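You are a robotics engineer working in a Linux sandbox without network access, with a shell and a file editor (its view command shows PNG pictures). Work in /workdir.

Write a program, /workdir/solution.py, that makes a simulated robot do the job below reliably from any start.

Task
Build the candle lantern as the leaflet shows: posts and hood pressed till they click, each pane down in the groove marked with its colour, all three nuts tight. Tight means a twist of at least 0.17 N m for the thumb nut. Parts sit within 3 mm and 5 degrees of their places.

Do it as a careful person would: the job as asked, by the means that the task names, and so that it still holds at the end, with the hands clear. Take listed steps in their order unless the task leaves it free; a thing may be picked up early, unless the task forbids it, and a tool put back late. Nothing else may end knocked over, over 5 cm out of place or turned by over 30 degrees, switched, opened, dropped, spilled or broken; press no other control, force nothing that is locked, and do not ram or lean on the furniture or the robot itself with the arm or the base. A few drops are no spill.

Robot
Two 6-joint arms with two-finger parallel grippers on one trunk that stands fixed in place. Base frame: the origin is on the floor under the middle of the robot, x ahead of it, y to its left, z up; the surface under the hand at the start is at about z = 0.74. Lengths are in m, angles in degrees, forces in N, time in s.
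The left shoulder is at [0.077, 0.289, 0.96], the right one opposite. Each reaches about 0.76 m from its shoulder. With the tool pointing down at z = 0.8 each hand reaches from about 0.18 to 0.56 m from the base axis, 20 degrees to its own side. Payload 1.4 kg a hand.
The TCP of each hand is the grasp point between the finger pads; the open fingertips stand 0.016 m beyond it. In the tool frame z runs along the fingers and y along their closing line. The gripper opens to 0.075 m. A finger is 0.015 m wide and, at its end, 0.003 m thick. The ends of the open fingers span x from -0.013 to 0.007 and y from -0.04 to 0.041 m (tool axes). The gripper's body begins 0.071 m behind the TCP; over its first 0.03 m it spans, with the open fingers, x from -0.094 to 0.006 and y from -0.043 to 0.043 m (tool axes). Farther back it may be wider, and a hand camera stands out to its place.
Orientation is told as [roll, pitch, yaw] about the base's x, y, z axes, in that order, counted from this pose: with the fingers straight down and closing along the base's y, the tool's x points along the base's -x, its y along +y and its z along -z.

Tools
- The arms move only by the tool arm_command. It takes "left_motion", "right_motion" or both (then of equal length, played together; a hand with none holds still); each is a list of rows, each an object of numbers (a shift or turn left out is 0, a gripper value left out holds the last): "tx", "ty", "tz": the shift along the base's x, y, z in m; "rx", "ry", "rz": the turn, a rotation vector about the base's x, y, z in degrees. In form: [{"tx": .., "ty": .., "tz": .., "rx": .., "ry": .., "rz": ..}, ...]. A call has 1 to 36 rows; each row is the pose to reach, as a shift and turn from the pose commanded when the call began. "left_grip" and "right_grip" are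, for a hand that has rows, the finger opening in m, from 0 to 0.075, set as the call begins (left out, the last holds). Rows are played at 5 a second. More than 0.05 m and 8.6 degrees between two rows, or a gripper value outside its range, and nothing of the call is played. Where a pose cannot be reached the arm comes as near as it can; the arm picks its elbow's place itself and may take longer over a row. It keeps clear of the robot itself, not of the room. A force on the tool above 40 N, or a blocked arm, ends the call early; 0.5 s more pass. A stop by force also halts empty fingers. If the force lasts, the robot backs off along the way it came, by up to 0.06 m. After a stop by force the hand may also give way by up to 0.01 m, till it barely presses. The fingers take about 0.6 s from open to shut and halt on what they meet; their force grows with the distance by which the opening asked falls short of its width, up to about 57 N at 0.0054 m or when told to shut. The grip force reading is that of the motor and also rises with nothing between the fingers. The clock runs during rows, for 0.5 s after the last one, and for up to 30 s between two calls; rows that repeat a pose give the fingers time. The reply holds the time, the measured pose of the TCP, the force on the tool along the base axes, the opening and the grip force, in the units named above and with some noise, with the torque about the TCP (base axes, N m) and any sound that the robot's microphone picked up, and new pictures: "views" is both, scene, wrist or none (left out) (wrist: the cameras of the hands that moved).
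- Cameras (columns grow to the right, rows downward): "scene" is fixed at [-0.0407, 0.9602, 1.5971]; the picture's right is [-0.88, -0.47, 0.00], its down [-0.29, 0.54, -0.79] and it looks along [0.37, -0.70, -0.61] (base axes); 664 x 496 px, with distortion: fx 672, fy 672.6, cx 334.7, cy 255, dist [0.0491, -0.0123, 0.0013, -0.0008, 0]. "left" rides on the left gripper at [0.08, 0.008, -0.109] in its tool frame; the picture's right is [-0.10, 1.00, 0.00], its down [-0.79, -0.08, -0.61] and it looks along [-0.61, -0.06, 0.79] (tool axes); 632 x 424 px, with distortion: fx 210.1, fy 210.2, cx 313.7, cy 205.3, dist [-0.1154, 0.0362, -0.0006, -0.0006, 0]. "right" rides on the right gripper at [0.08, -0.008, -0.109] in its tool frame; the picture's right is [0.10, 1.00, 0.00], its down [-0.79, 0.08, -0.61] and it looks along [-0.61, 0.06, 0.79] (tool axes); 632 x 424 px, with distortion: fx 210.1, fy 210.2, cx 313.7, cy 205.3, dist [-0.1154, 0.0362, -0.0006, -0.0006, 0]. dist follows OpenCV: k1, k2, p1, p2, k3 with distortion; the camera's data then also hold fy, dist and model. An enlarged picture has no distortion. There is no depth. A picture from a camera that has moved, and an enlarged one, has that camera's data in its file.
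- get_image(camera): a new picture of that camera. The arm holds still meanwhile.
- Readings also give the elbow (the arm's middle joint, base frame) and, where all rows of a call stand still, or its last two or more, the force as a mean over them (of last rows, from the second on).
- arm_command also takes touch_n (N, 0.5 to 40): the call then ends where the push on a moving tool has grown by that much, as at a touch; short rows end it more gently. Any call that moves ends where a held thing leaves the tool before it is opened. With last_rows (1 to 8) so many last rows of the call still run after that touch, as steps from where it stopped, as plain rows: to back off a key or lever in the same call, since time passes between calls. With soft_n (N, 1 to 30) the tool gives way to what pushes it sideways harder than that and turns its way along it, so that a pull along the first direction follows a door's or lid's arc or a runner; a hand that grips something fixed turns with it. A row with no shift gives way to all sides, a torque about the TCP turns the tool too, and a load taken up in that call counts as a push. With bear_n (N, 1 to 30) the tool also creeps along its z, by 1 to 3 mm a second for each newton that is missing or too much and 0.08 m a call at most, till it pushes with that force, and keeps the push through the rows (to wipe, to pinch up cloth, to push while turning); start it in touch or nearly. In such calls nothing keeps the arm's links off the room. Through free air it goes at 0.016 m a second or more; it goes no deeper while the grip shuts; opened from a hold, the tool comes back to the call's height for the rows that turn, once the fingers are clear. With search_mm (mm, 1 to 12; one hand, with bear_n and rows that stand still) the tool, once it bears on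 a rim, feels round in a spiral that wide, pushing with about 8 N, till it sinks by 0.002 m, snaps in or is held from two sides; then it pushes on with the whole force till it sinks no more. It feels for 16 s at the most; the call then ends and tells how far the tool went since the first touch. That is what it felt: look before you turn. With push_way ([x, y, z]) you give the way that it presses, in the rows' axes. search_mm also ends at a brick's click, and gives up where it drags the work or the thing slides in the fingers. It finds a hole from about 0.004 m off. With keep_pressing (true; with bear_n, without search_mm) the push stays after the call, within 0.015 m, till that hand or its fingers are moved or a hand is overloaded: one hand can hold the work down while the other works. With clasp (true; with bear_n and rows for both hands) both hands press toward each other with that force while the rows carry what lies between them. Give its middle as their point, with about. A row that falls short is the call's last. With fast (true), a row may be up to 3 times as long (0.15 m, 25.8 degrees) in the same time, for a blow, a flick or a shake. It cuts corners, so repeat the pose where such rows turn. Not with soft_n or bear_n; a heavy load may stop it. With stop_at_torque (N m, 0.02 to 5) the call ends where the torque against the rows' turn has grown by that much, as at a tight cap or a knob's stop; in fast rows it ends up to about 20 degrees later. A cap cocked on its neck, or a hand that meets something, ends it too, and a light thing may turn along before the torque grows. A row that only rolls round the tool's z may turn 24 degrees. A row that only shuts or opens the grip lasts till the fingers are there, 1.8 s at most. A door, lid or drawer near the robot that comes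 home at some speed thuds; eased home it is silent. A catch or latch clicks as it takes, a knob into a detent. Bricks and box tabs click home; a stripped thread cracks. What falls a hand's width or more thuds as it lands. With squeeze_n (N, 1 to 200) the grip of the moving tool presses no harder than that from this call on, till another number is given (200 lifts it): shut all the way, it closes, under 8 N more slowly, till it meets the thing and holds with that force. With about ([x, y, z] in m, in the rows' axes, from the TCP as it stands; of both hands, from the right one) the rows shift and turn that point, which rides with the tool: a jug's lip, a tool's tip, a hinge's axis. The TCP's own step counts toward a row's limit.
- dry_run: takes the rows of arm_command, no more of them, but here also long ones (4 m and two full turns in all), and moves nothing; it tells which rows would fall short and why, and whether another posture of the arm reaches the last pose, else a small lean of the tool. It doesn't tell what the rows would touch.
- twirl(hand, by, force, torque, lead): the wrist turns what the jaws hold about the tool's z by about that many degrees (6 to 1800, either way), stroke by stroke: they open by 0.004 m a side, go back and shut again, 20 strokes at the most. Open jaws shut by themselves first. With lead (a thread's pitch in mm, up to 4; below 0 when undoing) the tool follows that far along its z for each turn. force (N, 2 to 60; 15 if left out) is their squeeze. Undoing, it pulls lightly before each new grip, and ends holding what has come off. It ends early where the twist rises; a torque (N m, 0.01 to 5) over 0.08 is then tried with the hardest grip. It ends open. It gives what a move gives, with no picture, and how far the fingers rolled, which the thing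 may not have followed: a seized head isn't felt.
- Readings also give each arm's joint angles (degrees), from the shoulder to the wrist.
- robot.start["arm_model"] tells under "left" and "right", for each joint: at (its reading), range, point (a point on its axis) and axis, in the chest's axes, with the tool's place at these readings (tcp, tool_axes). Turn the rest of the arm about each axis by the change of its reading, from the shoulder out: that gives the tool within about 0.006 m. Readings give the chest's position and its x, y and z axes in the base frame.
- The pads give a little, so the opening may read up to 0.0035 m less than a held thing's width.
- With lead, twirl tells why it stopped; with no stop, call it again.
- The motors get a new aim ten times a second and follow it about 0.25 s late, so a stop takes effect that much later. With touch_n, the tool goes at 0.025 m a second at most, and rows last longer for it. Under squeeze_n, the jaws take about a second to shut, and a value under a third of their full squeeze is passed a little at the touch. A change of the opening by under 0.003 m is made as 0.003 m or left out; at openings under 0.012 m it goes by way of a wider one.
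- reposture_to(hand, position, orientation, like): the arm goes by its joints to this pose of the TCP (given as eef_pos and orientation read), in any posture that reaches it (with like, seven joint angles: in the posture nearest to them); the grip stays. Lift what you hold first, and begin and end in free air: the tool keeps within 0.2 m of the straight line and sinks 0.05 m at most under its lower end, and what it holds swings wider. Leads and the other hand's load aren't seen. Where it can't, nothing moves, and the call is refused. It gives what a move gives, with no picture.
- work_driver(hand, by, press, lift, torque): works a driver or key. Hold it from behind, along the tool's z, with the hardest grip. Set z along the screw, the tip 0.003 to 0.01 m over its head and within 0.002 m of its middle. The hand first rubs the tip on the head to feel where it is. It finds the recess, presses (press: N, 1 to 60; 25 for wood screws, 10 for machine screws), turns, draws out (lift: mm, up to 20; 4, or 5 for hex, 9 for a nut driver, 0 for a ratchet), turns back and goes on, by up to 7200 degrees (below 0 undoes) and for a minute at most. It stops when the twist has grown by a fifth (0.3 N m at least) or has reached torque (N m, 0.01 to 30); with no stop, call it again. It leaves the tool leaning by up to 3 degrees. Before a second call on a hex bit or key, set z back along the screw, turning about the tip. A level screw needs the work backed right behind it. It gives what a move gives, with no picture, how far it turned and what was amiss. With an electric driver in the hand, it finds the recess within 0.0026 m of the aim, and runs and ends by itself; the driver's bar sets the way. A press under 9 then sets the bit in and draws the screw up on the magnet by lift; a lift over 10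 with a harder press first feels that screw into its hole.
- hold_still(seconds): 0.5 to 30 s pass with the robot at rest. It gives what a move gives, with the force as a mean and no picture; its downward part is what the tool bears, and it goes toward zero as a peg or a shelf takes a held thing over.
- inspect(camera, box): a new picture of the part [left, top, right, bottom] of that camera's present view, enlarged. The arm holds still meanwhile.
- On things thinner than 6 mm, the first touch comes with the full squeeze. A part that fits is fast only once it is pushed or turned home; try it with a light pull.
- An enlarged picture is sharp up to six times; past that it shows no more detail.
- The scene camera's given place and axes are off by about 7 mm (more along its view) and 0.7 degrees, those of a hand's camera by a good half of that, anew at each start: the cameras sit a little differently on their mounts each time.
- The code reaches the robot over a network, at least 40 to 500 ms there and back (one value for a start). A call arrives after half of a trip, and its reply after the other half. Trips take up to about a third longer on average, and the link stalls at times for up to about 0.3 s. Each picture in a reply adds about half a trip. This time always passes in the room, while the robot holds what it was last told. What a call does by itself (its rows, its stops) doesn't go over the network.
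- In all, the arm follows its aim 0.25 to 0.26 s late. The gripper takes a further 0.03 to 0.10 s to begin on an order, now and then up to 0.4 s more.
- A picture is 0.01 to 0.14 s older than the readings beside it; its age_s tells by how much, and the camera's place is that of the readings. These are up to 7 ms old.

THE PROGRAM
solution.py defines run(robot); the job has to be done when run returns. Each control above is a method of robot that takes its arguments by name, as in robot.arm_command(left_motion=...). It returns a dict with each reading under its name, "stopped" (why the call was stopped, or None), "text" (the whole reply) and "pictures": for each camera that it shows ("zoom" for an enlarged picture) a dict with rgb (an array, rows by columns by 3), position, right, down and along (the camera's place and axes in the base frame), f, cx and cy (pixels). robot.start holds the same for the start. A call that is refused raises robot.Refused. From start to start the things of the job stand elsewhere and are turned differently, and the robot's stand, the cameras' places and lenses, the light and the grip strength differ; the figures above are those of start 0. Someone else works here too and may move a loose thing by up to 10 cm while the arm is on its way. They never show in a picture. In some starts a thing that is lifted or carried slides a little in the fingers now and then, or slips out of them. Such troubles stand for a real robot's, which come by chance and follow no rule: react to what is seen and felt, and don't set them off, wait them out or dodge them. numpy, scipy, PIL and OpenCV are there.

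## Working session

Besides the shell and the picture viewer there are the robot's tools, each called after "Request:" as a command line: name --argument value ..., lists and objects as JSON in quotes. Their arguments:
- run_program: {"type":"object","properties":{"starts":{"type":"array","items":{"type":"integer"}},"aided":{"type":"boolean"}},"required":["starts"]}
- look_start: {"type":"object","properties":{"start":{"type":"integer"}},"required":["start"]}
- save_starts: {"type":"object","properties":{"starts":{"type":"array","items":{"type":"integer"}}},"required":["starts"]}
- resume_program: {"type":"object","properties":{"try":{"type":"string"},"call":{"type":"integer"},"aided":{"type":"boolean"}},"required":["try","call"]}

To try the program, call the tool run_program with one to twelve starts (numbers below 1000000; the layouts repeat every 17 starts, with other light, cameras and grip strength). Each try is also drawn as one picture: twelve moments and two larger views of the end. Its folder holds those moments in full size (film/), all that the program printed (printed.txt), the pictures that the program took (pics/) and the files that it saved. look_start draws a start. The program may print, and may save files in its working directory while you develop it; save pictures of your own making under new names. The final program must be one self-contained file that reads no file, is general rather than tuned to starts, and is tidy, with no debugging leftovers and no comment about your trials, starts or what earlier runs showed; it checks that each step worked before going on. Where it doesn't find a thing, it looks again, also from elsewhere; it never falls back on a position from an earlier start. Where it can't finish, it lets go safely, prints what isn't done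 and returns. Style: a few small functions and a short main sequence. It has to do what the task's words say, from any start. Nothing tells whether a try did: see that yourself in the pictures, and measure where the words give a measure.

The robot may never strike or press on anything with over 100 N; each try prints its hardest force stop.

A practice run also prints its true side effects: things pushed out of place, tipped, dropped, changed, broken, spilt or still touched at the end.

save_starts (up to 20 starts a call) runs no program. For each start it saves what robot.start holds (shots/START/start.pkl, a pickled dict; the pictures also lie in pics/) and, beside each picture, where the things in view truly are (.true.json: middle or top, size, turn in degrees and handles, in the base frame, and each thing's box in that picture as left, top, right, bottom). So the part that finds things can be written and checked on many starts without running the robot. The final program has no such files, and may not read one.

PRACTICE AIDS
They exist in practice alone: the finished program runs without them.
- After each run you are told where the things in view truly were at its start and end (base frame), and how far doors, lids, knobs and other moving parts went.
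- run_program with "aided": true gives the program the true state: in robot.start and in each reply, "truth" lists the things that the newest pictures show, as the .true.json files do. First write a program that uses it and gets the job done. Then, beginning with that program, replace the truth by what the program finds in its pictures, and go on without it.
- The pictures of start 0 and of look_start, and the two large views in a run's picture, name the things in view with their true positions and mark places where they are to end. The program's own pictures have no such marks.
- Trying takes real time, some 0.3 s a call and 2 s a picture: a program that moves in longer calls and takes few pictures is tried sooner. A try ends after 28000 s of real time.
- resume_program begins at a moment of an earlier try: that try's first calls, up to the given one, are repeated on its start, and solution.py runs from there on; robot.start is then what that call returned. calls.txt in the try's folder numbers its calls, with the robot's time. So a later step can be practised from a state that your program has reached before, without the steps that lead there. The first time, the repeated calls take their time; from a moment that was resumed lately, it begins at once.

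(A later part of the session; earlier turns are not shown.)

```bash
cd /workdir; cat src/e_cell.py src/g_plan.py
```

```text
# ---------------------------------------------------------------- the table and what is on it

class Thing:
    """A part or a rack.  It stands free, or goes along with a parent: a thing or an arm."""

    def __init__(self, kind, place, parent=None):
        self.kind, self.children, self.parent, self.orange, self.done = kind, [], None, None, False
        self.put(place, parent)

    def put(self, place, parent=None):
        if self.parent:
            self.parent.children.remove(self)
        if parent:
            parent.children.append(self)
        self.parent, self.local = parent, inverse(parent.place) @ place if parent else place

    @property
    def place(self):
        return self.parent.place @ self.local if self.parent else self.local

    @property
    def skin(self):
        return apply(self.place, self.whole().skin)

    @property
    def middle(self):
        skin = self.skin
        return (skin.min(0) + skin.max(0)) / 2

    def whole(self):
        """The thing's shape together with that of its children; glass hides nothing."""
        shape = sum((child.whole().at(child.local) for child in self.children), self.kind.shape)
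        return Shape(shape.edges, skin=shape.skin) if self.kind is PANE else shape

    def family(self):
        return [self, *self.children]


@dataclass
class Sighting:
    """A thing (or None, for the fingers) as a camera saw it."""
    camera: Camera
    posture: tuple
    thing: Thing
    seen: np.ndarray
    weight: np.ndarray

    def misfit(self):
        """The weighted misfit, and its slopes by the camera's errors and by the thing's place."""
        place, slopes = self.camera.placed(self.posture)
        target = self.thing.place if self.thing else self.camera.places(*self.posture)[-1]
        if not self.thing:
            slopes[:, :36] = 0
        return (self.weight @ gap(self.seen, inverse(place) @ target),
                -self.weight @ carry(inverse(target)) @ slopes, self.weight[:, (0, 1, 5)])


class Cell:
    """The robot and all that is known of the table."""

    def __init__(self, robot):
        self.scene, self.arms = Camera(robot, 'scene'), [Arm(robot, 'left'), Arm(robot, 'right')]
        self.things, self.sightings, self.edge, self.marks = [], [], None, {}

    def all(self, kind):
        return [thing for thing in self.things if thing.kind is kind]

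    @property
    def lantern(self):
        return self.all(BASE)[0]

    def other(self, arm):
        return self.arms[arm is self.arms[0]]

    def shapes(self, without=()):
        return [t.kind.shape.at(t.place) for t in self.things if t not in without]

    def hiders(self, without=()):
        return [body for shape in self.shapes([*without, *self.all(PANE)]) for body in shape.solids]

    def obstacles(self, without=()):
        return np.concatenate([shape.skin for shape in self.shapes(without)] + [np.zeros((1, 3))])

    def look(self, camera, points, margin):
        view = camera.look(points, margin)
        for arm in self.arms:
            view.hiders += arm.shape().solids[:7 if arm is camera else None]
        return view

    def fit(self, thing, views, spread):
        return fit(views, thing.whole(), thing.place, spread, self.hiders(thing.family()))

    def note(self, view, thing, found):
        """Keep a fit for the calibration."""
        cover = np.linalg.inv(found.firmness + np.eye(6)) + doubt(0.0003, 0.0003, 0.1, 0.1) ** 2
        self.sightings.append(Sighting(view.camera, view.posture, thing, inverse(view.place) @ found.place,
                                       np.linalg.cholesky(np.linalg.inv(cover)).T))

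    def calibrate(self):
        """Find the errors of cameras and arms, and the places of the things, that fit all sightings."""
        cameras = [self.scene, *self.arms]
        things = list(dict.fromkeys(s.thing for s in self.sightings if s.thing))
        ends = np.cumsum([0] + [len(c.errors) for c in cameras] + [3] * len(things))
        columns = {owner: slice(a, b) for owner, a, b in zip(cameras + things, ends, ends[1:])}
        sizes = np.concatenate([c.sizes for c in cameras] + [np.ones(3 * len(things))])
        for tolerance in (1e6, 1e3, 100, 30):
            firmness, pull = np.diag(sizes ** -2.0), np.zeros(len(sizes))
            for camera in cameras:
                pull[columns[camera]] = (camera.usual - camera.errors) / camera.sizes ** 2
            for sighting in self.sightings:
                misfit, by_camera, by_thing = sighting.misfit()
                slopes = np.zeros((6, len(sizes)))
                slopes[:, columns[sighting.camera]] = by_camera
                if sighting.thing:
                    slopes[:, columns[sighting.thing]] = by_thing
                trust = 1 / (1 + misfit @ misfit / tolerance)
                firmness += trust * slopes.T @ slopes
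                pull -= trust * slopes.T @ misfit
            step = np.linalg.solve(firmness, pull)
            for camera in cameras:
                own = columns[camera]
                camera.errors = camera.errors + step[own]
                camera.spread = np.linalg.cholesky(np.linalg.inv(firmness[own, own]))
            for thing in things:
                x, y, turn = step[columns[thing]]
                thing.put(nudge(thing.place, (x, y, 0, 0, 0, turn)))


def blur_of(view, place):
    """How far a thing may seem off in a view, for want of knowing the camera's place."""
    return joined(carry(inverse(place)) @ view.camera.placed(view.posture)[1] @ view.camera.spread,
                  doubt(0.0007, 0.0007, 0.15, 0.15))


# ---------------------------------------------------------------- moving without touching

# The room that each solid of the hand needs, and that it would like to have.
NEEDS = np.array([-0.001] * 2 + [0.001] * 4 + [0.004] * 4)
LIKES = np.array([0.003] * 2 + [0.008] * 4 + [0.018] * 4)


def crowding(places, opening, obstacles, margin=0.0, load=()):
    """How much the arm is crowded in a posture: 0 if it is free, infinite if it would touch."""
    tool, solids = places[-1], hand_shape(round(min(opening, WIDE), 3)).solids + list(load)
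    near = apply(inverse(tool), obstacles[norm(obstacles - tool[:3, 3]) < 0.25])
    rooms = []
    for body in solids:
        close = near[norm(near - body.middle) < body.radius + 0.03]
        distances = (close @ body.faces[:, :3].T + body.faces[:, 3]).max(1)
        rooms.append(distances.min(initial=(body.corners @ tool[2, :3]).min() + tool[2, 3] - TABLE))
    elbow, wrist = places[2:4, :3, 3]
    joints = [wrist, (2 * wrist + elbow) / 3, (wrist + 2 * elbow) / 3]
    rooms.append(min(min(norm(obstacles - joint).min(), joint[2] - TABLE) for joint in joints) - 0.05)
    needs, likes = (np.r_[limits, [limits[2]] * len(load), limits[-1]] for limits in (NEEDS, LIKES))
    if (rooms < needs).any():
        return np.inf
    return 2 * (np.maximum((likes + margin - rooms) / (likes + margin - needs), 0) ** 2).sum()


def strain(angles):
    """How awkward a posture is."""
    bend = (angles[2] - STRAIGHT) / DEGREE
    return 2 * (max(0, 45 - bend) / 33) ** 2 + (angles[4] / 1.1) ** 2 + 0.6 * (angles[5] / 1.9) ** 4


def ascent(arm, angles):
    """Postures from this one upward, drawn in where the arm must."""
    tool, path = arm.places(angles)[-1], [angles]
    inward = unit((arm.shoulder - tool)[:3, 3] * (1, 1, 0))
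    while tool[2, 3] < TABLE + 0.4:
        for step in (UP, unit(2 * UP + inward), unit(UP + inward), unit(UP + 2 * inward), inward):
            higher = arm.solve(pose(0.016 * step) @ tool)
            if higher is not None:
                break
        else:
            break
        tool = pose(0.016 * step) @ tool
        path.append(higher)
    return path


def joint_line(arm, start, end):
    change = gap(arm.places(start)[-1], arm.places(end)[-1])
    count = int(max(norm(change[:3]) / 0.03, norm(change[3:]) / (7 * DEGREE), abs(end - start).max() / 0.15)) + 1
    return np.linspace(start, end, count + 1)


def travel(cell, arm, angles, opening=None):
    """Go up, across and down to a posture, as high as it takes to clear everything."""
    obstacles = np.r_[cell.obstacles(arm.children), cell.other(arm).shape().skin[::3]]
    load = [body.at(thing.local) for thing in arm.children for body in thing.kind.shape.solids]
    width, routes = max(arm.opening, opening or 0), []
    up, down = ascent(arm, arm.angles), ascent(arm, angles)
    heights = [np.array([arm.places(a)[-1, 2, 3] for a in path[:-1]]) for path in (up, down)]

    def tightness(posture, margin):
        return min(crowding(arm.places(posture), width, obstacles, margin, load), 100)

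    upright_cost = functools.lru_cache(None)(lambda k, n: tightness((up, down)[k][n], 0))
    for height in np.arange(TABLE, TABLE + 0.43, 0.032):
        rise, fall = (int((h < height).sum()) for h in heights)
        across = joint_line(arm, up[rise], down[fall])
        tight = sum(tightness(posture, 0.014) for posture in np.linspace(across[0], across[-1], 2 * len(across)))
        passed = sum(upright_cost(k, n) for k, count in enumerate((rise, fall)) for n in range(2, count))
        routes.append((tight + passed + 0.03 * (rise + fall), [*up[1:rise + 1], *across, across[-1], *down[fall::-1]]))
        if tight < 0.2:
            break
    cost, path = min(routes, key=lambda route: route[0])
    say(f'travel {arm.name} cost {cost:.2f} rows {len(path)} of {len(routes)}')  #DEV
    if cost >= 100:
        raise Trouble('no free way')
    arm.glide(path, opening)


def park(cell, arm):
    tool = pointing((0.24, 0.47 * arm.side, 1.02), 35 * arm.side, 5)
    if norm(gap(arm.place, tool)[:3]) > 0.04:
        travel(cell, arm, arm.solve(tool))


def gazing(point, distance, yaw, tilt, lean, roll=0):
    """The tool's place for its camera to see a point, lean degrees off the fingers' direction."""
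    axes = (pointing((0, 0, 0), yaw, tilt) @ turned(roll))[:3, :3]
    return pose(point - axes @ (distance * np.array([-np.sin(lean * DEGREE), 0, np.cos(lean * DEGREE)])
                                + (0.08, 0, -0.109)), axes)


def bearing_to(arm, point):
    return heading(point[:2] - arm.shoulder[:2, 3])


def aloft(arm, tool):
    """The angles for a place of the tool that is well above all on the table, or None."""
    lowest = min(tool[2, 3], (tool @ arm.mount)[2, 3])
    return arm.solve(tool) if lowest > TABLE + 0.21 and tool[0, 3] > 0.2 and tool[1, 3] * arm.side > -0.12 else None


# ---------------------------------------------------------------- choosing arms, grips and places

TILTS = (10, 18, 26, 34, 42, 50, 57, 63)
HOVER = 0.01


@dataclass
class Plan:
    """An arm, the tool's place in the part's axes, and the part's places at the start and the end."""
    cost: float
    tilt: float = 90
    arm: Arm = None
    hold: np.ndarray = None
    start: np.ndarray = None
    end: np.ndarray = None


def holding(grip, yaw, tilt):
    """The tool's place in a part's axes: the pads' middle line at the point, their lowest corner at the floor."""
    past = (grip.point[2] - grip.floor - 0.007 * np.sin(tilt * DEGREE)) / np.cos(tilt * DEGREE)
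    tool = pointing(grip.point, yaw, tilt) @ pose((0, 0, max(past, 0.004) - 0.016))
    return raised(tool, grip.floor - apply(tool, np.array([0.007, 0, 0.016]))[2])


def holds(kind):
    return [(tilt, holding(kind.grip, yaw, tilt)) for tilt in TILTS for yaw in kind.grip.yaws]


def easiest(arm, places, hold, rise, opening, obstacles):
    """The cost of the place where the hand gets best at a part and can rise with it, and that place."""
    options, best = [], (np.inf, None)
    for place in places:
        high = arm.solve(raised(place @ hold, rise))
        low = high if high is None else arm.solve(place @ hold)
        if low is not None:
            options.append(((strain(high) + strain(low)) / 2, place, (low, (low + high) / 2, high)))
    for cost, place, postures in sorted(options, key=lambda option: option[0]):
        for posture in postures:
            if cost < best[0]:
                cost += crowding(arm.places(posture), opening, obstacles)
        if cost < best[0]:
            best = cost, place
    return best


def plan(cell, thing, end, rise):
    """The best way to bring a thing to an end, coming down there by rise."""
    kind, best = thing.kind, Plan(np.inf)
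    starts, ends = thing.place @ kind.turns(), end @ kind.turns()
    here, there = cell.obstacles(), cell.obstacles([thing])
    for (tilt, hold), arm in itertools.product(holds(kind), cell.arms):
        cost = (tilt / 40) ** 2
        if cost < best.cost:
            taking, start = easiest(arm, starts, hold, 0.035, kind.grip.width + 0.02, here)
            if cost + taking < best.cost:
                putting, end = easiest(arm, ends, hold, rise, kind.grip.width + 0.012, there)
                if cost + taking + putting < best.cost:
                    best = Plan(cost + taking + putting, tilt, arm, hold, start, end)
    return best


def plan_drag(cell, goal):
    """The best way to slide the base to a goal by one of its rods."""
    base, best, obstacles = cell.lantern, Plan(np.inf), cell.obstacles([cell.lantern])
    for (tilt, hold), arm, turn in itertools.product(holds(BASE), cell.arms, BASE.turns()):
        if (tilt / 40) ** 2 < best.cost:
            pulling = easiest(arm, [goal @ turn], hold, 0.03, 0.03, obstacles)[0] + (tilt / 40) ** 2
            if pulling < best.cost:
                cost = pulling + easiest(arm, [base.place @ turn], hold, 0.08, 0.03, cell.obstacles())[0]
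                if cost < best.cost:
                    best = Plan(cost, tilt, arm, turn @ hold, base.place, goal)
    return best


def free_spots(cell, thing, kept_free=np.zeros((0, 3))):
    """Places on the table with room around them, those in easy reach first."""
    spots = table_spots(0, 2, 0.02)
    spots = spots[(spots[:, 0] > cell.edge + 0.035) & (spots[:, 0] < 0.62) & (abs(spots[:, 1]) < 0.48)]
    room = clearance(spots, np.r_[cell.obstacles([thing]), kept_free]) - np.ptp(thing.skin[:, :2], axis=0).max() / 2
    reach = np.min([norm((spots - arm.shoulder[:3, 3])[:, :2]) for arm in cell.arms], 0)
    costs = abs(reach - 0.37) + 2 * np.maximum(0.05 - room, 0) + 0.15 * norm(spots - thing.middle)
    costs[room < 0.015] = np.inf
    while costs.min() < np.inf:
        spot = spots[costs.argmin()]
        costs[norm(spots - spot) < 0.05] = np.inf
        yield standing(spot, heading(thing.place[:3, 0]))


def station(cell):
    """Where to build: near the edge between the racks, turned so that the arms reach all the sides."""
    base, choices = cell.lantern, []
    fixed = np.concatenate([t.skin for t in cell.things if t.kind in LANDMARKS and t is not base])
    for x, y in itertools.product(max(cell.edge + 0.08, 0.39) + np.arange(3) * 0.01, np.arange(-0.06, 0.16, 0.005)):
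        turn = bearing_to(cell.arms[0], np.array([x, y])) + 72
        place = min(standing((x, y), turn) @ BASE.turns(), key=lambda p: norm(gap(base.place, p)[3:]))
        room = clearance(swept(base.place, place), fixed).min()
        choices.append((abs(y - 0.04) + 3 * x + 4 * max(0.025 - room, 0) + (room < 0.004), place))
    return min(choices, key=lambda choice: choice[0])[1]


def swept(start, end):
    """Points of the area that the base passes over."""
    rim = np.concatenate([loop(polygon(6, radius, 0), 0.01).edges[:, 0] for radius in (0.092, 0.05)])
    return np.concatenate([apply(place, rim) for place in line(start, end, 0.02, 10)])


def viewpoint(cell, thing, way, rise):
    """The posture in which the free hand best watches a thing go to the end of its way."""
    watcher, hand = cell.other(way.arm), hand_shape(round(thing.kind.grip.width, 3))
    hands = [hand.at(raised(way.end @ way.hold, height)) for height in (0, rise)]
    obstacles = np.concatenate([cell.obstacles([thing])] + [shape.skin[::3] for shape in hands])
    sights = [apply(raised(way.end, height), thing.kind.shape.skin[::9]) for height in (0, rise)]
    point, hiders = (sights[1].mean(0) + cell.lantern.middle) / 2, cell.hiders([thing])
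    own_line = unit((way.end @ way.hold @ way.arm.mount - way.end)[:2, 3])
    choices = []
    for yaw, tilt, distance in itertools.product((0, -25, 25, -50, 50), (20, 35, 50), (0.28, 0.33, 0.38)):
        choices.append(aloft(watcher, gazing(point, distance, bearing_to(watcher, point) + yaw, tilt, 18)))

    def cost(angles):
        places = watcher.places(angles)
        eye = (places[-1] @ watcher.mount)[:3, 3]
        blocked = sum(hidden(points, eye, hiders + shape.solids).mean() for points, shape in zip(sights, hands))
        return (0.5 * strain(angles) + 2 * blocked + 2 * (own_line @ unit((eye - way.end[:3, 3])[:2])) ** 2
                + 5 * norm(eye - point) + 3 * crowding(places, WIDE, obstacles, 0.06)
                + 0.3 * abs(angles - watcher.angles).max())

    return min((angles for angles in choices if angles is not None), key=cost)
```

```bash
cd /workdir; cat src/h_skills.py src/w_main.py src/y_dev.py src/z_exp.py; cat build.sh
```

```text
# ---------------------------------------------------------------- taking and putting

def rise_by(arm, height):
    arm.glide(ascent(arm, arm.angles)[:2 + int(height / 0.016)], learn=0.7)


def press(arm, point, force):
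    """Bear down at a point, without leaning the hand.  Returns whether a click was heard."""
    rest = arm.angles + arm.droop
    beyond = arm.bearing(arm.angles, point, -force * UP)
    return arm.play([*np.linspace(arm.aim, rest + beyond, 3 + int(force / 4))[1:], rest + beyond])


def grasp(cell, thing, way):
    """Look at a thing from above, go down to it and shut the fingers on it."""
    arm, grip = way.arm, thing.kind.grip
    thing.put(way.start, thing.parent)
    make_room(cell, arm, thing.middle)
    travel(cell, arm, ascent(arm, *arm.way([thing.place @ way.hold]))[:7 if thing.kind is BASE else 5][-1], grip.width + 0.02)
    view = cell.look(arm, thing.skin, 0.012)
    lean = 1.2 if thing.parent else 0.2
    found = cell.fit(thing, [view], joined(blur_of(view, thing.place), doubt(0.003, 0.0005, lean, 1.5)))
    if found.quality < SEEN:
        raise Trouble(f'the {thing.kind.name} is not where it was')
    thing.put(found.place, thing.parent)
    tool = thing.place @ way.hold
    arm.glide(ascent(arm, *arm.way([tool]))[5 if thing.kind is BASE else 3:0:-1], learn=0.7)
    for _ in range(3):
        arm.move(tool)
        if norm(gap(arm.place, tool)[:3]) < 0.0013:
            break
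    arm.grip(0)
    say('grasped', thing.kind.name, arm.opening)  #DEV
    if not -0.005 < arm.opening - grip.width < 0.003:
        raise Trouble(f'the fingers missed the {thing.kind.name}')
    arm.relax()
    offset = apply(inverse(arm.place), tool[:3, 3]) * (1, 0, 1)
    thing.put(arm.place @ pose(offset) @ inverse(way.hold), arm)


def take(cell, thing, way):
    grasp(cell, thing, way)
    way.arm.move(raised(way.arm.place, 0.032), 0.008)


def release(thing, parent=None):
    arm = thing.parent
    arm.relax()
    thing.put(thing.place, parent)
    arm.grip(thing.kind.grip.width + 0.012)


def set_down(cell, thing, place):
    """Put a held thing on the table."""
    arm = thing.parent
    travel(cell, arm, *arm.way([raised(place, 0.02) @ inverse(thing.local)]))
    view = cell.look(arm, thing.skin, 0.012)
    found = cell.fit(thing, [view], in_hand(thing))
    if found.quality < SEEN:
        raise Trouble(f'the {thing.kind.name} has slipped')
    thing.put(found.place, arm)
    arm.move(raised(place, 0.005) @ inverse(thing.local))
    arm.move(raised(place, -0.003) @ inverse(thing.local), 0.003, 0)
    release(thing)
    thing.put(upright(thing.place))
    rise_by(arm, 0.05)


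def in_hand(thing):
    """How far a held thing may be off: it can slide and turn between the pads."""
    return carry(inverse(thing.local)) @ np.diag([0.003, 0.0007, 0.003, 0.01, 0.04, 0.01])


def drag(cell, goal):
    """Slide the base over the table by one of its rods."""
    base = cell.lantern
    way = plan_drag(cell, goal)
    grasp(cell, base, way)
    arm = way.arm
    for _ in range(4):
        miss = gap(base.place, goal)
        say('drag miss', miss)  #DEV
        if norm(miss[:2]) < 0.005 and abs(miss[5]) < 3 * DEGREE:
            break
        places = [upright(base.place), *line(upright(base.place), goal, 0.008, 3)]
        path = arm.way([place @ way.hold for place in places])
        pull = 3.5 * unit((goal @ way.hold - arm.place)[:3, 3] * (1, 1, 0))
        arm.play([angles + arm.droop + arm.bearing(angles, (place @ way.hold)[:3, 3], pull)
                  for angles, place in zip(path, places)])
        arm.relax()
    release(base)
    base.put(upright(base.place))
    arm.grip(0.03)
    rise_by(arm, 0.1)


# ---------------------------------------------------------------- fitting parts to the lantern

def register(cell, view):
    """Correct the place of a view's camera by the lantern in it.  Returns whether the lantern shows."""
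    lantern = cell.lantern
    spread = joined(blur_of(view, lantern.place), doubt(0.002, 0.0005, 0.1, 1))
    found = cell.fit(lantern, [view], spread)
    view.place = lantern.place @ inverse(found.place) @ view.place
    cover = np.linalg.inv(found.firmness + np.linalg.inv(spread @ spread.T))
    view.blur = carry(lantern.place) @ joined(np.linalg.cholesky(cover), doubt(0.0001, 0.0001, 0.02, 0.02))
    return found.quality > SEEN


def measure(cell, thing):
    """Find a thing's place at the lantern, with the cameras of both hands."""
    points = np.r_[cell.lantern.skin[::5], thing.skin[::5]]
    views = [view for view in (cell.look(arm, points, 0.006) for arm in cell.arms) if register(cell, view)]
    if not views:
        raise Trouble('the lantern is not where it was')
    found = cell.fit(thing, views, doubt(0.003, 0.003, 2, 2))
    if found.quality < SEEN:
        raise Trouble(f'the {thing.kind.name} is not where it should be')
    thing.put(found.place, thing.parent)


def off_seat(cell, thing, seat):
    """How far a thing is from its seat: sideways, in height, and in degrees."""
    miss = gap(cell.lantern.place @ seat, thing.place)
    say('    off', (miss[:3] * 1e3).round(1), (miss[3:] / DEGREE).round(1))  #DEV
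    return norm(miss[:2]), miss[2], norm(miss[3:6 if thing.kind.period else 5]) / DEGREE


def lower_to(cell, thing, seat, height, step=0.006, learn=0.7):
    thing.parent.move(raised(cell.lantern.place @ seat, height) @ inverse(thing.local), step, learn)


def enter(cell, thing, seat, mouth):
    """Line a held thing up above a mouth and lower it in; where it stands on the rim, try again."""
    for attempt in range(4):
        for height in (0.008, 0.004, 0.006, 0.003, 0.003):
            lower_to(cell, thing, seat, mouth + height)
            measure(cell, thing)
            aside, _, degrees = off_seat(cell, thing, seat)
            if aside < 0.0011 and degrees < 1.2 and height < 0.007:
                break
        lower_to(cell, thing, seat, max(mouth - 0.007, -0.002), 0.003, 0)
        if off_seat(cell, thing, seat)[1] < mouth - 0.003:
            return
        measure(cell, thing); off_seat(cell, thing, seat)  #DEV
        if attempt == 1: return  #DEV
    raise Trouble(f'the {thing.kind.name} does not go in')


def push_home(cell, thing, seat):
    arm = thing.parent
    lower_to(cell, thing, seat, -0.002, 0.008, 0)
    off_seat(cell, thing, seat)  #DEV
    point = apply(thing.place, np.array(thing.kind.grip.point))
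    if not thing.kind.clicks:
        press(arm, point, 5)
    elif not any(press(arm, point, force) for force in (10, 17, 24, 31)):
        raise Trouble(f'the {thing.kind.name} does not click')
    off_seat(cell, thing, seat)  #DEV


def insert(cell, thing, way):
    """Take a thing and lower it into the seat at the end of its way."""
    kind, arm, seat = thing.kind, way.arm, inverse(cell.lantern.place) @ way.end
    rise = kind.mouths[0] + HOVER
    take(cell, thing, way)
    travel(cell, cell.other(arm), viewpoint(cell, thing, way, rise), WIDE)
    travel(cell, arm, *arm.way([raised(way.end, rise) @ inverse(thing.local)]))
    measure(cell, thing)
    off_seat(cell, thing, seat)  #DEV
    for mouth in kind.mouths:
        enter(cell, thing, seat, mouth)
    push_home(cell, thing, seat)
    release(thing)
    rise_by(arm, 0.03)
    measure(cell, thing)
    aside, height, degrees = off_seat(cell, thing, seat)
    say('SEATED', kind.name, (inverse(cell.lantern.place) @ thing.place)[:3, 3])  #DEV
    thing.put(cell.lantern.place @ seat, cell.lantern)


# ---------------------------------------------------------------- the job

def move_aside(cell, thing, kept_free=np.zeros((0, 3))):
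    """Put a loose thing down at a free spot in easy reach."""
    ways = [plan(cell, thing, spot, 0.02) for spot in itertools.islice(free_spots(cell, thing, kept_free), 3)]
    way = min(ways, key=lambda way: way.cost)
    say('aside', thing.kind.name, [round(w.cost, 2) for w in ways], way.end[:2, 3])  #DEV
    take(cell, thing, way)
    set_down(cell, thing, way.end)


def set_up_base(cell):
    base, goal = cell.lantern, station(cell)
    area = swept(base.place, goal)
    for thing in cell.things:
        if thing.kind in LOOSE and clearance(thing.skin, area).min() < 0.012:
            move_aside(cell, thing, area)
    drag(cell, goal)
    for view in close_views(cell, base):
        found = cell.fit(base, [view], joined(blur_of(view, base.place), doubt(0.006, 0.0005, 0.1, 5)))
        if found.quality > SURE:
            return base.put(upright(found.place))


def open_seats(cell, kind):
    """The seats that still lack their part, the farthest from the left arm first."""
    taken = [child.local[:3, 3] for child in cell.lantern.children if child.kind is kind and child.done]
    seats = [seat for seat in SEATS[kind] if all(norm(seat[:3, 3] - place) > 0.01 for place in taken)]
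    return sorted(seats, key=lambda seat: -norm((cell.lantern.place @ seat - cell.arms[0].shoulder)[:3, 3]))


def part_for(cell, kind, seat):
    """The nearest loose part that suits a seat."""
    parts = [thing for thing in cell.all(kind) if not thing.done]
    if kind is PANE:
        parts = [pane for pane in parts if pane.orange == cell.marks[round(heading(seat[:3, 3])) % 360]]
    return min(parts, key=lambda thing: norm((thing.place - cell.lantern.place @ seat)[:3, 3]))


def plan_to(cell, thing, seat):
    return plan(cell, thing, cell.lantern.place @ seat, thing.kind.mouths[0] + HOVER)


def pass_over(cell, pane, seat):
    """Stand a pane in a slot from which the other hand can take it to its own."""
    place, parent, options = pane.place, pane.parent, []
    for slot in open_seats(cell, PANE):
        first = plan_to(cell, pane, slot)
        pane.put(cell.lantern.place @ slot)
        options.append((first.cost + plan_to(cell, pane, seat).cost, first))
        pane.put(place, parent)
    insert(cell, pane, min(options, key=lambda option: option[0])[1])


def install(cell, thing, seat):
    way = plan_to(cell, thing, seat)
    say('PLAN', thing.kind.name, way.cost, way.tilt)  #DEV
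    if way.tilt > (50 if thing.kind in (HOOD, FRAME, ROOF, SLEEVE, POST) else 42):
        if thing.kind is PANE:
            pass_over(cell, thing, seat)
        elif not thing.parent:
            move_aside(cell, thing)
        way = plan_to(cell, thing, seat)
    if not way.arm:
        raise Trouble(f'no way to bring the {thing.kind.name} to its place')
    say('WAY', way.cost, way.arm.name, way.tilt)  #DEV
    insert(cell, thing, way)
    thing.done = True


def build(cell):
    for kind in SEATS:
        for seat in open_seats(cell, kind):
            install(cell, part_for(cell, kind, seat), seat)
            checkpoint(cell, kind.name)  #DEV


# ---- development harness (not in the final program)
import pickle, time, os, sys, traceback
np.set_printoptions(precision=4, suppress=True, linewidth=200)
cv2.setNumThreads(1)
class Dev: log=None; n=0; pics=0; fits=0; t=0; out='.'; stop=()
def say(*a):
    if Dev.log is None: Dev.log=open(Dev.out+'/log.txt','w',buffering=1)
    print(f'[c{Dev.n} {Dev.t:.0f}s cpu{time.process_time():.0f}]',*a,file=Dev.log)
class Tap:
    def __init__(s,robot):
        s.robot,s.start,s.Refused=robot,robot.start,robot.Refused;s.f=open('tape.pkl','wb');s.dump(('start',{},robot.start))
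    def dump(s,x):
        name,k,r=x;r=dict(r);r['pictures']={c:{**p,'rgb':cv2.imencode('.png',p['rgb'],[cv2.IMWRITE_PNG_COMPRESSION,1])[1]} for c,p in r.get('pictures',{}).items()}
        pickle.dump((name,k,r),s.f);s.f.flush()
    def __getattr__(s,name):
        if name.startswith('__'): raise AttributeError(name)
        def call(**k):
            Dev.n+=1;r=getattr(s.robot,name)(**k);s.dump((name,k,r));Dev.t=r.get('time_s',Dev.t)
            extra=[l for l in r.get('text','').split('\n') if not l.startswith(('left_','right_','chest','time_s')) and l.strip() and 'allow a turn' not in l]
            if name!='inspect' and extra: say('   TEXT',extra)
            return r
        return call
def overlay(view,shape,place,hiders,guess=None):
    im=(np.sqrt(view.light)**.8*255).astype('u1')
    for T,c in ((guess,(80,80,255)),(place,None)):
        if T is None: continue
        o=Outline(view,shape,T,hiders)
        if len(o.points):
            for u,w in zip(o.drawn(T)[0],o.measure(T,1)[2]): cv2.circle(im,tuple(np.round(u*16).astype(int).tolist()),10,c or ((0,255,0) if w>.3 else (255,0,0)),-1,cv2.LINE_AA,4)
    return im if view.camera.name=='scene' else im[::-1,::-1]
_fit=fit
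def fit(views,shape,guess,spread,hiders=()):
    f=_fit(views,shape,guess,spread,hiders);Dev.fits+=1;fr=sys._getframe(1)
    thing=fr.f_locals.get('thing');who=fr.f_code.co_name
    while who in('fit','<listcomp>','<genexpr>'): fr=fr.f_back;who=fr.f_code.co_name;thing=thing or fr.f_locals.get('thing')
    d=guess[:3,:3]@gap(guess,f.place).reshape(2,3).T
    say(f'  fit#{Dev.fits} {who} {thing.kind.name if thing else ""} {"+".join(v.camera.name for v in views)} q={f.quality:.2f} at',f.place[:3,3].round(4),'d',(d[:,0]*1e3).round(1),(d[:,1]/DEGREE).round(1))
    os.makedirs(Dev.out+'/fits',exist_ok=True)
    cv2.imwrite(f'{Dev.out}/fits/{Dev.fits:03d}.jpg',np.hstack([cv2.resize(overlay(v,shape,f.place,hiders),(632,421)) for v in views])[...,::-1],[cv2.IMWRITE_JPEG_QUALITY,88])
    return f
def dump_cell(cell,name):
    keep=[(c,c.robot,c.lens) for c in (cell.scene,*cell.arms)];kinds=[(t,t.kind) for t in cell.things]
    for c,_,l in keep: c.robot=None;c.lens={**l,'rgb':l['rgb'][...,:0]}
    class P(pickle.Pickler):
        def persistent_id(s,o):
            if isinstance(o,Kind): return ('kind',o.name)
            if isinstance(o,type) and o.__name__ in('Cell','Arm','Camera','Thing','Sighting'): return ('class',o.__name__)
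    P(open(f'{Dev.out}/{name}.cell','wb')).dump(cell)
    for c,r,l in keep: c.robot=r;c.lens=l
def load_cell(path,robot=None):
    class U(pickle.Unpickler):
        def persistent_load(s,p): return globals()[p[1]] if p[0]=='class' else next(k for k in globals().values() if isinstance(k,Kind) and k.name==p[1])
    cell=U(open(path,'rb')).load()
    for c in (cell.scene,*cell.arms): c.robot=robot
    return cell
def checkpoint(cell,name):
    dump_cell(cell,f'ck{Dev.n:04d}');say('CHECKPOINT',Dev.n,name)
    if name in Dev.stop: raise SystemExit
def begin(robot):
    "cell from scratch, or from the checkpoint that tmp/resume.txt names"
    if robot.start['time_s']==0: return None
    run,n=open('/workdir/tmp/resume.txt').read().split();Dev.n=int(n)
    cell=load_cell(f'/workdir/runs/{run}/ck{Dev.n:04d}.cell',robot)
    for a in cell.arms: a.read(robot.start)
    return cell
def dump_any(obj,cell,path):
    keep=[(c,c.robot,c.lens) for c in (cell.scene,*cell.arms)]
    for c,_,l in keep: c.robot=None;c.lens={**l,'rgb':l['rgb'][...,:0]}
    class P(pickle.Pickler):
        def persistent_id(s,o):
            if isinstance(o,Kind): return ('kind',o.name)
            if isinstance(o,type) and o.__name__ in('Cell','Arm','Camera','Thing','Sighting','View','Solid','Shape','Fit'): return ('class',o.__name__)
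    P(open(path,'wb')).dump(obj)
    for c,r,l in keep: c.robot=r;c.lens=l
def load_any(path):
    class U(pickle.Unpickler):
        def persistent_load(s,p): return globals()[p[1]] if p[0]=='class' else next(k for k in globals().values() if isinstance(k,Kind) and k.name==p[1])
    return U(open(path,'rb')).load()
def run(robot):
    robot=Tap(robot);Dev.stop=open('/workdir/tmp/stop.txt').read().split()
    try:
        cell=begin(robot)
        if not cell:
            cell=Cell(robot);survey(cell);cell.ready=False
            for t in cell.things:
                if not t.parent: say(t.kind.name,t.place[:3,3],round(heading(t.place[:3,0]),1))
            checkpoint(cell,'survey')
        if not cell.ready:
            set_up_base(cell);cell.ready=True;checkpoint(cell,'base')
        build(cell)
    except SystemExit: pass
    except Exception:
        say(traceback.format_exc());print(traceback.format_exc()[-200:])
#!/bin/bash
cd /workdir/src
if [ "$1" = final ]; then cat [a-w]_*.py | grep -v '#DEV' > ../solution.py; else cat [a-w]_*.py y_dev.py > ../dev/lib.py; cat ../dev/lib.py ${1:-z_exp.py} > ../solution.py; fi
python3 -m py_compile ../solution.py
```

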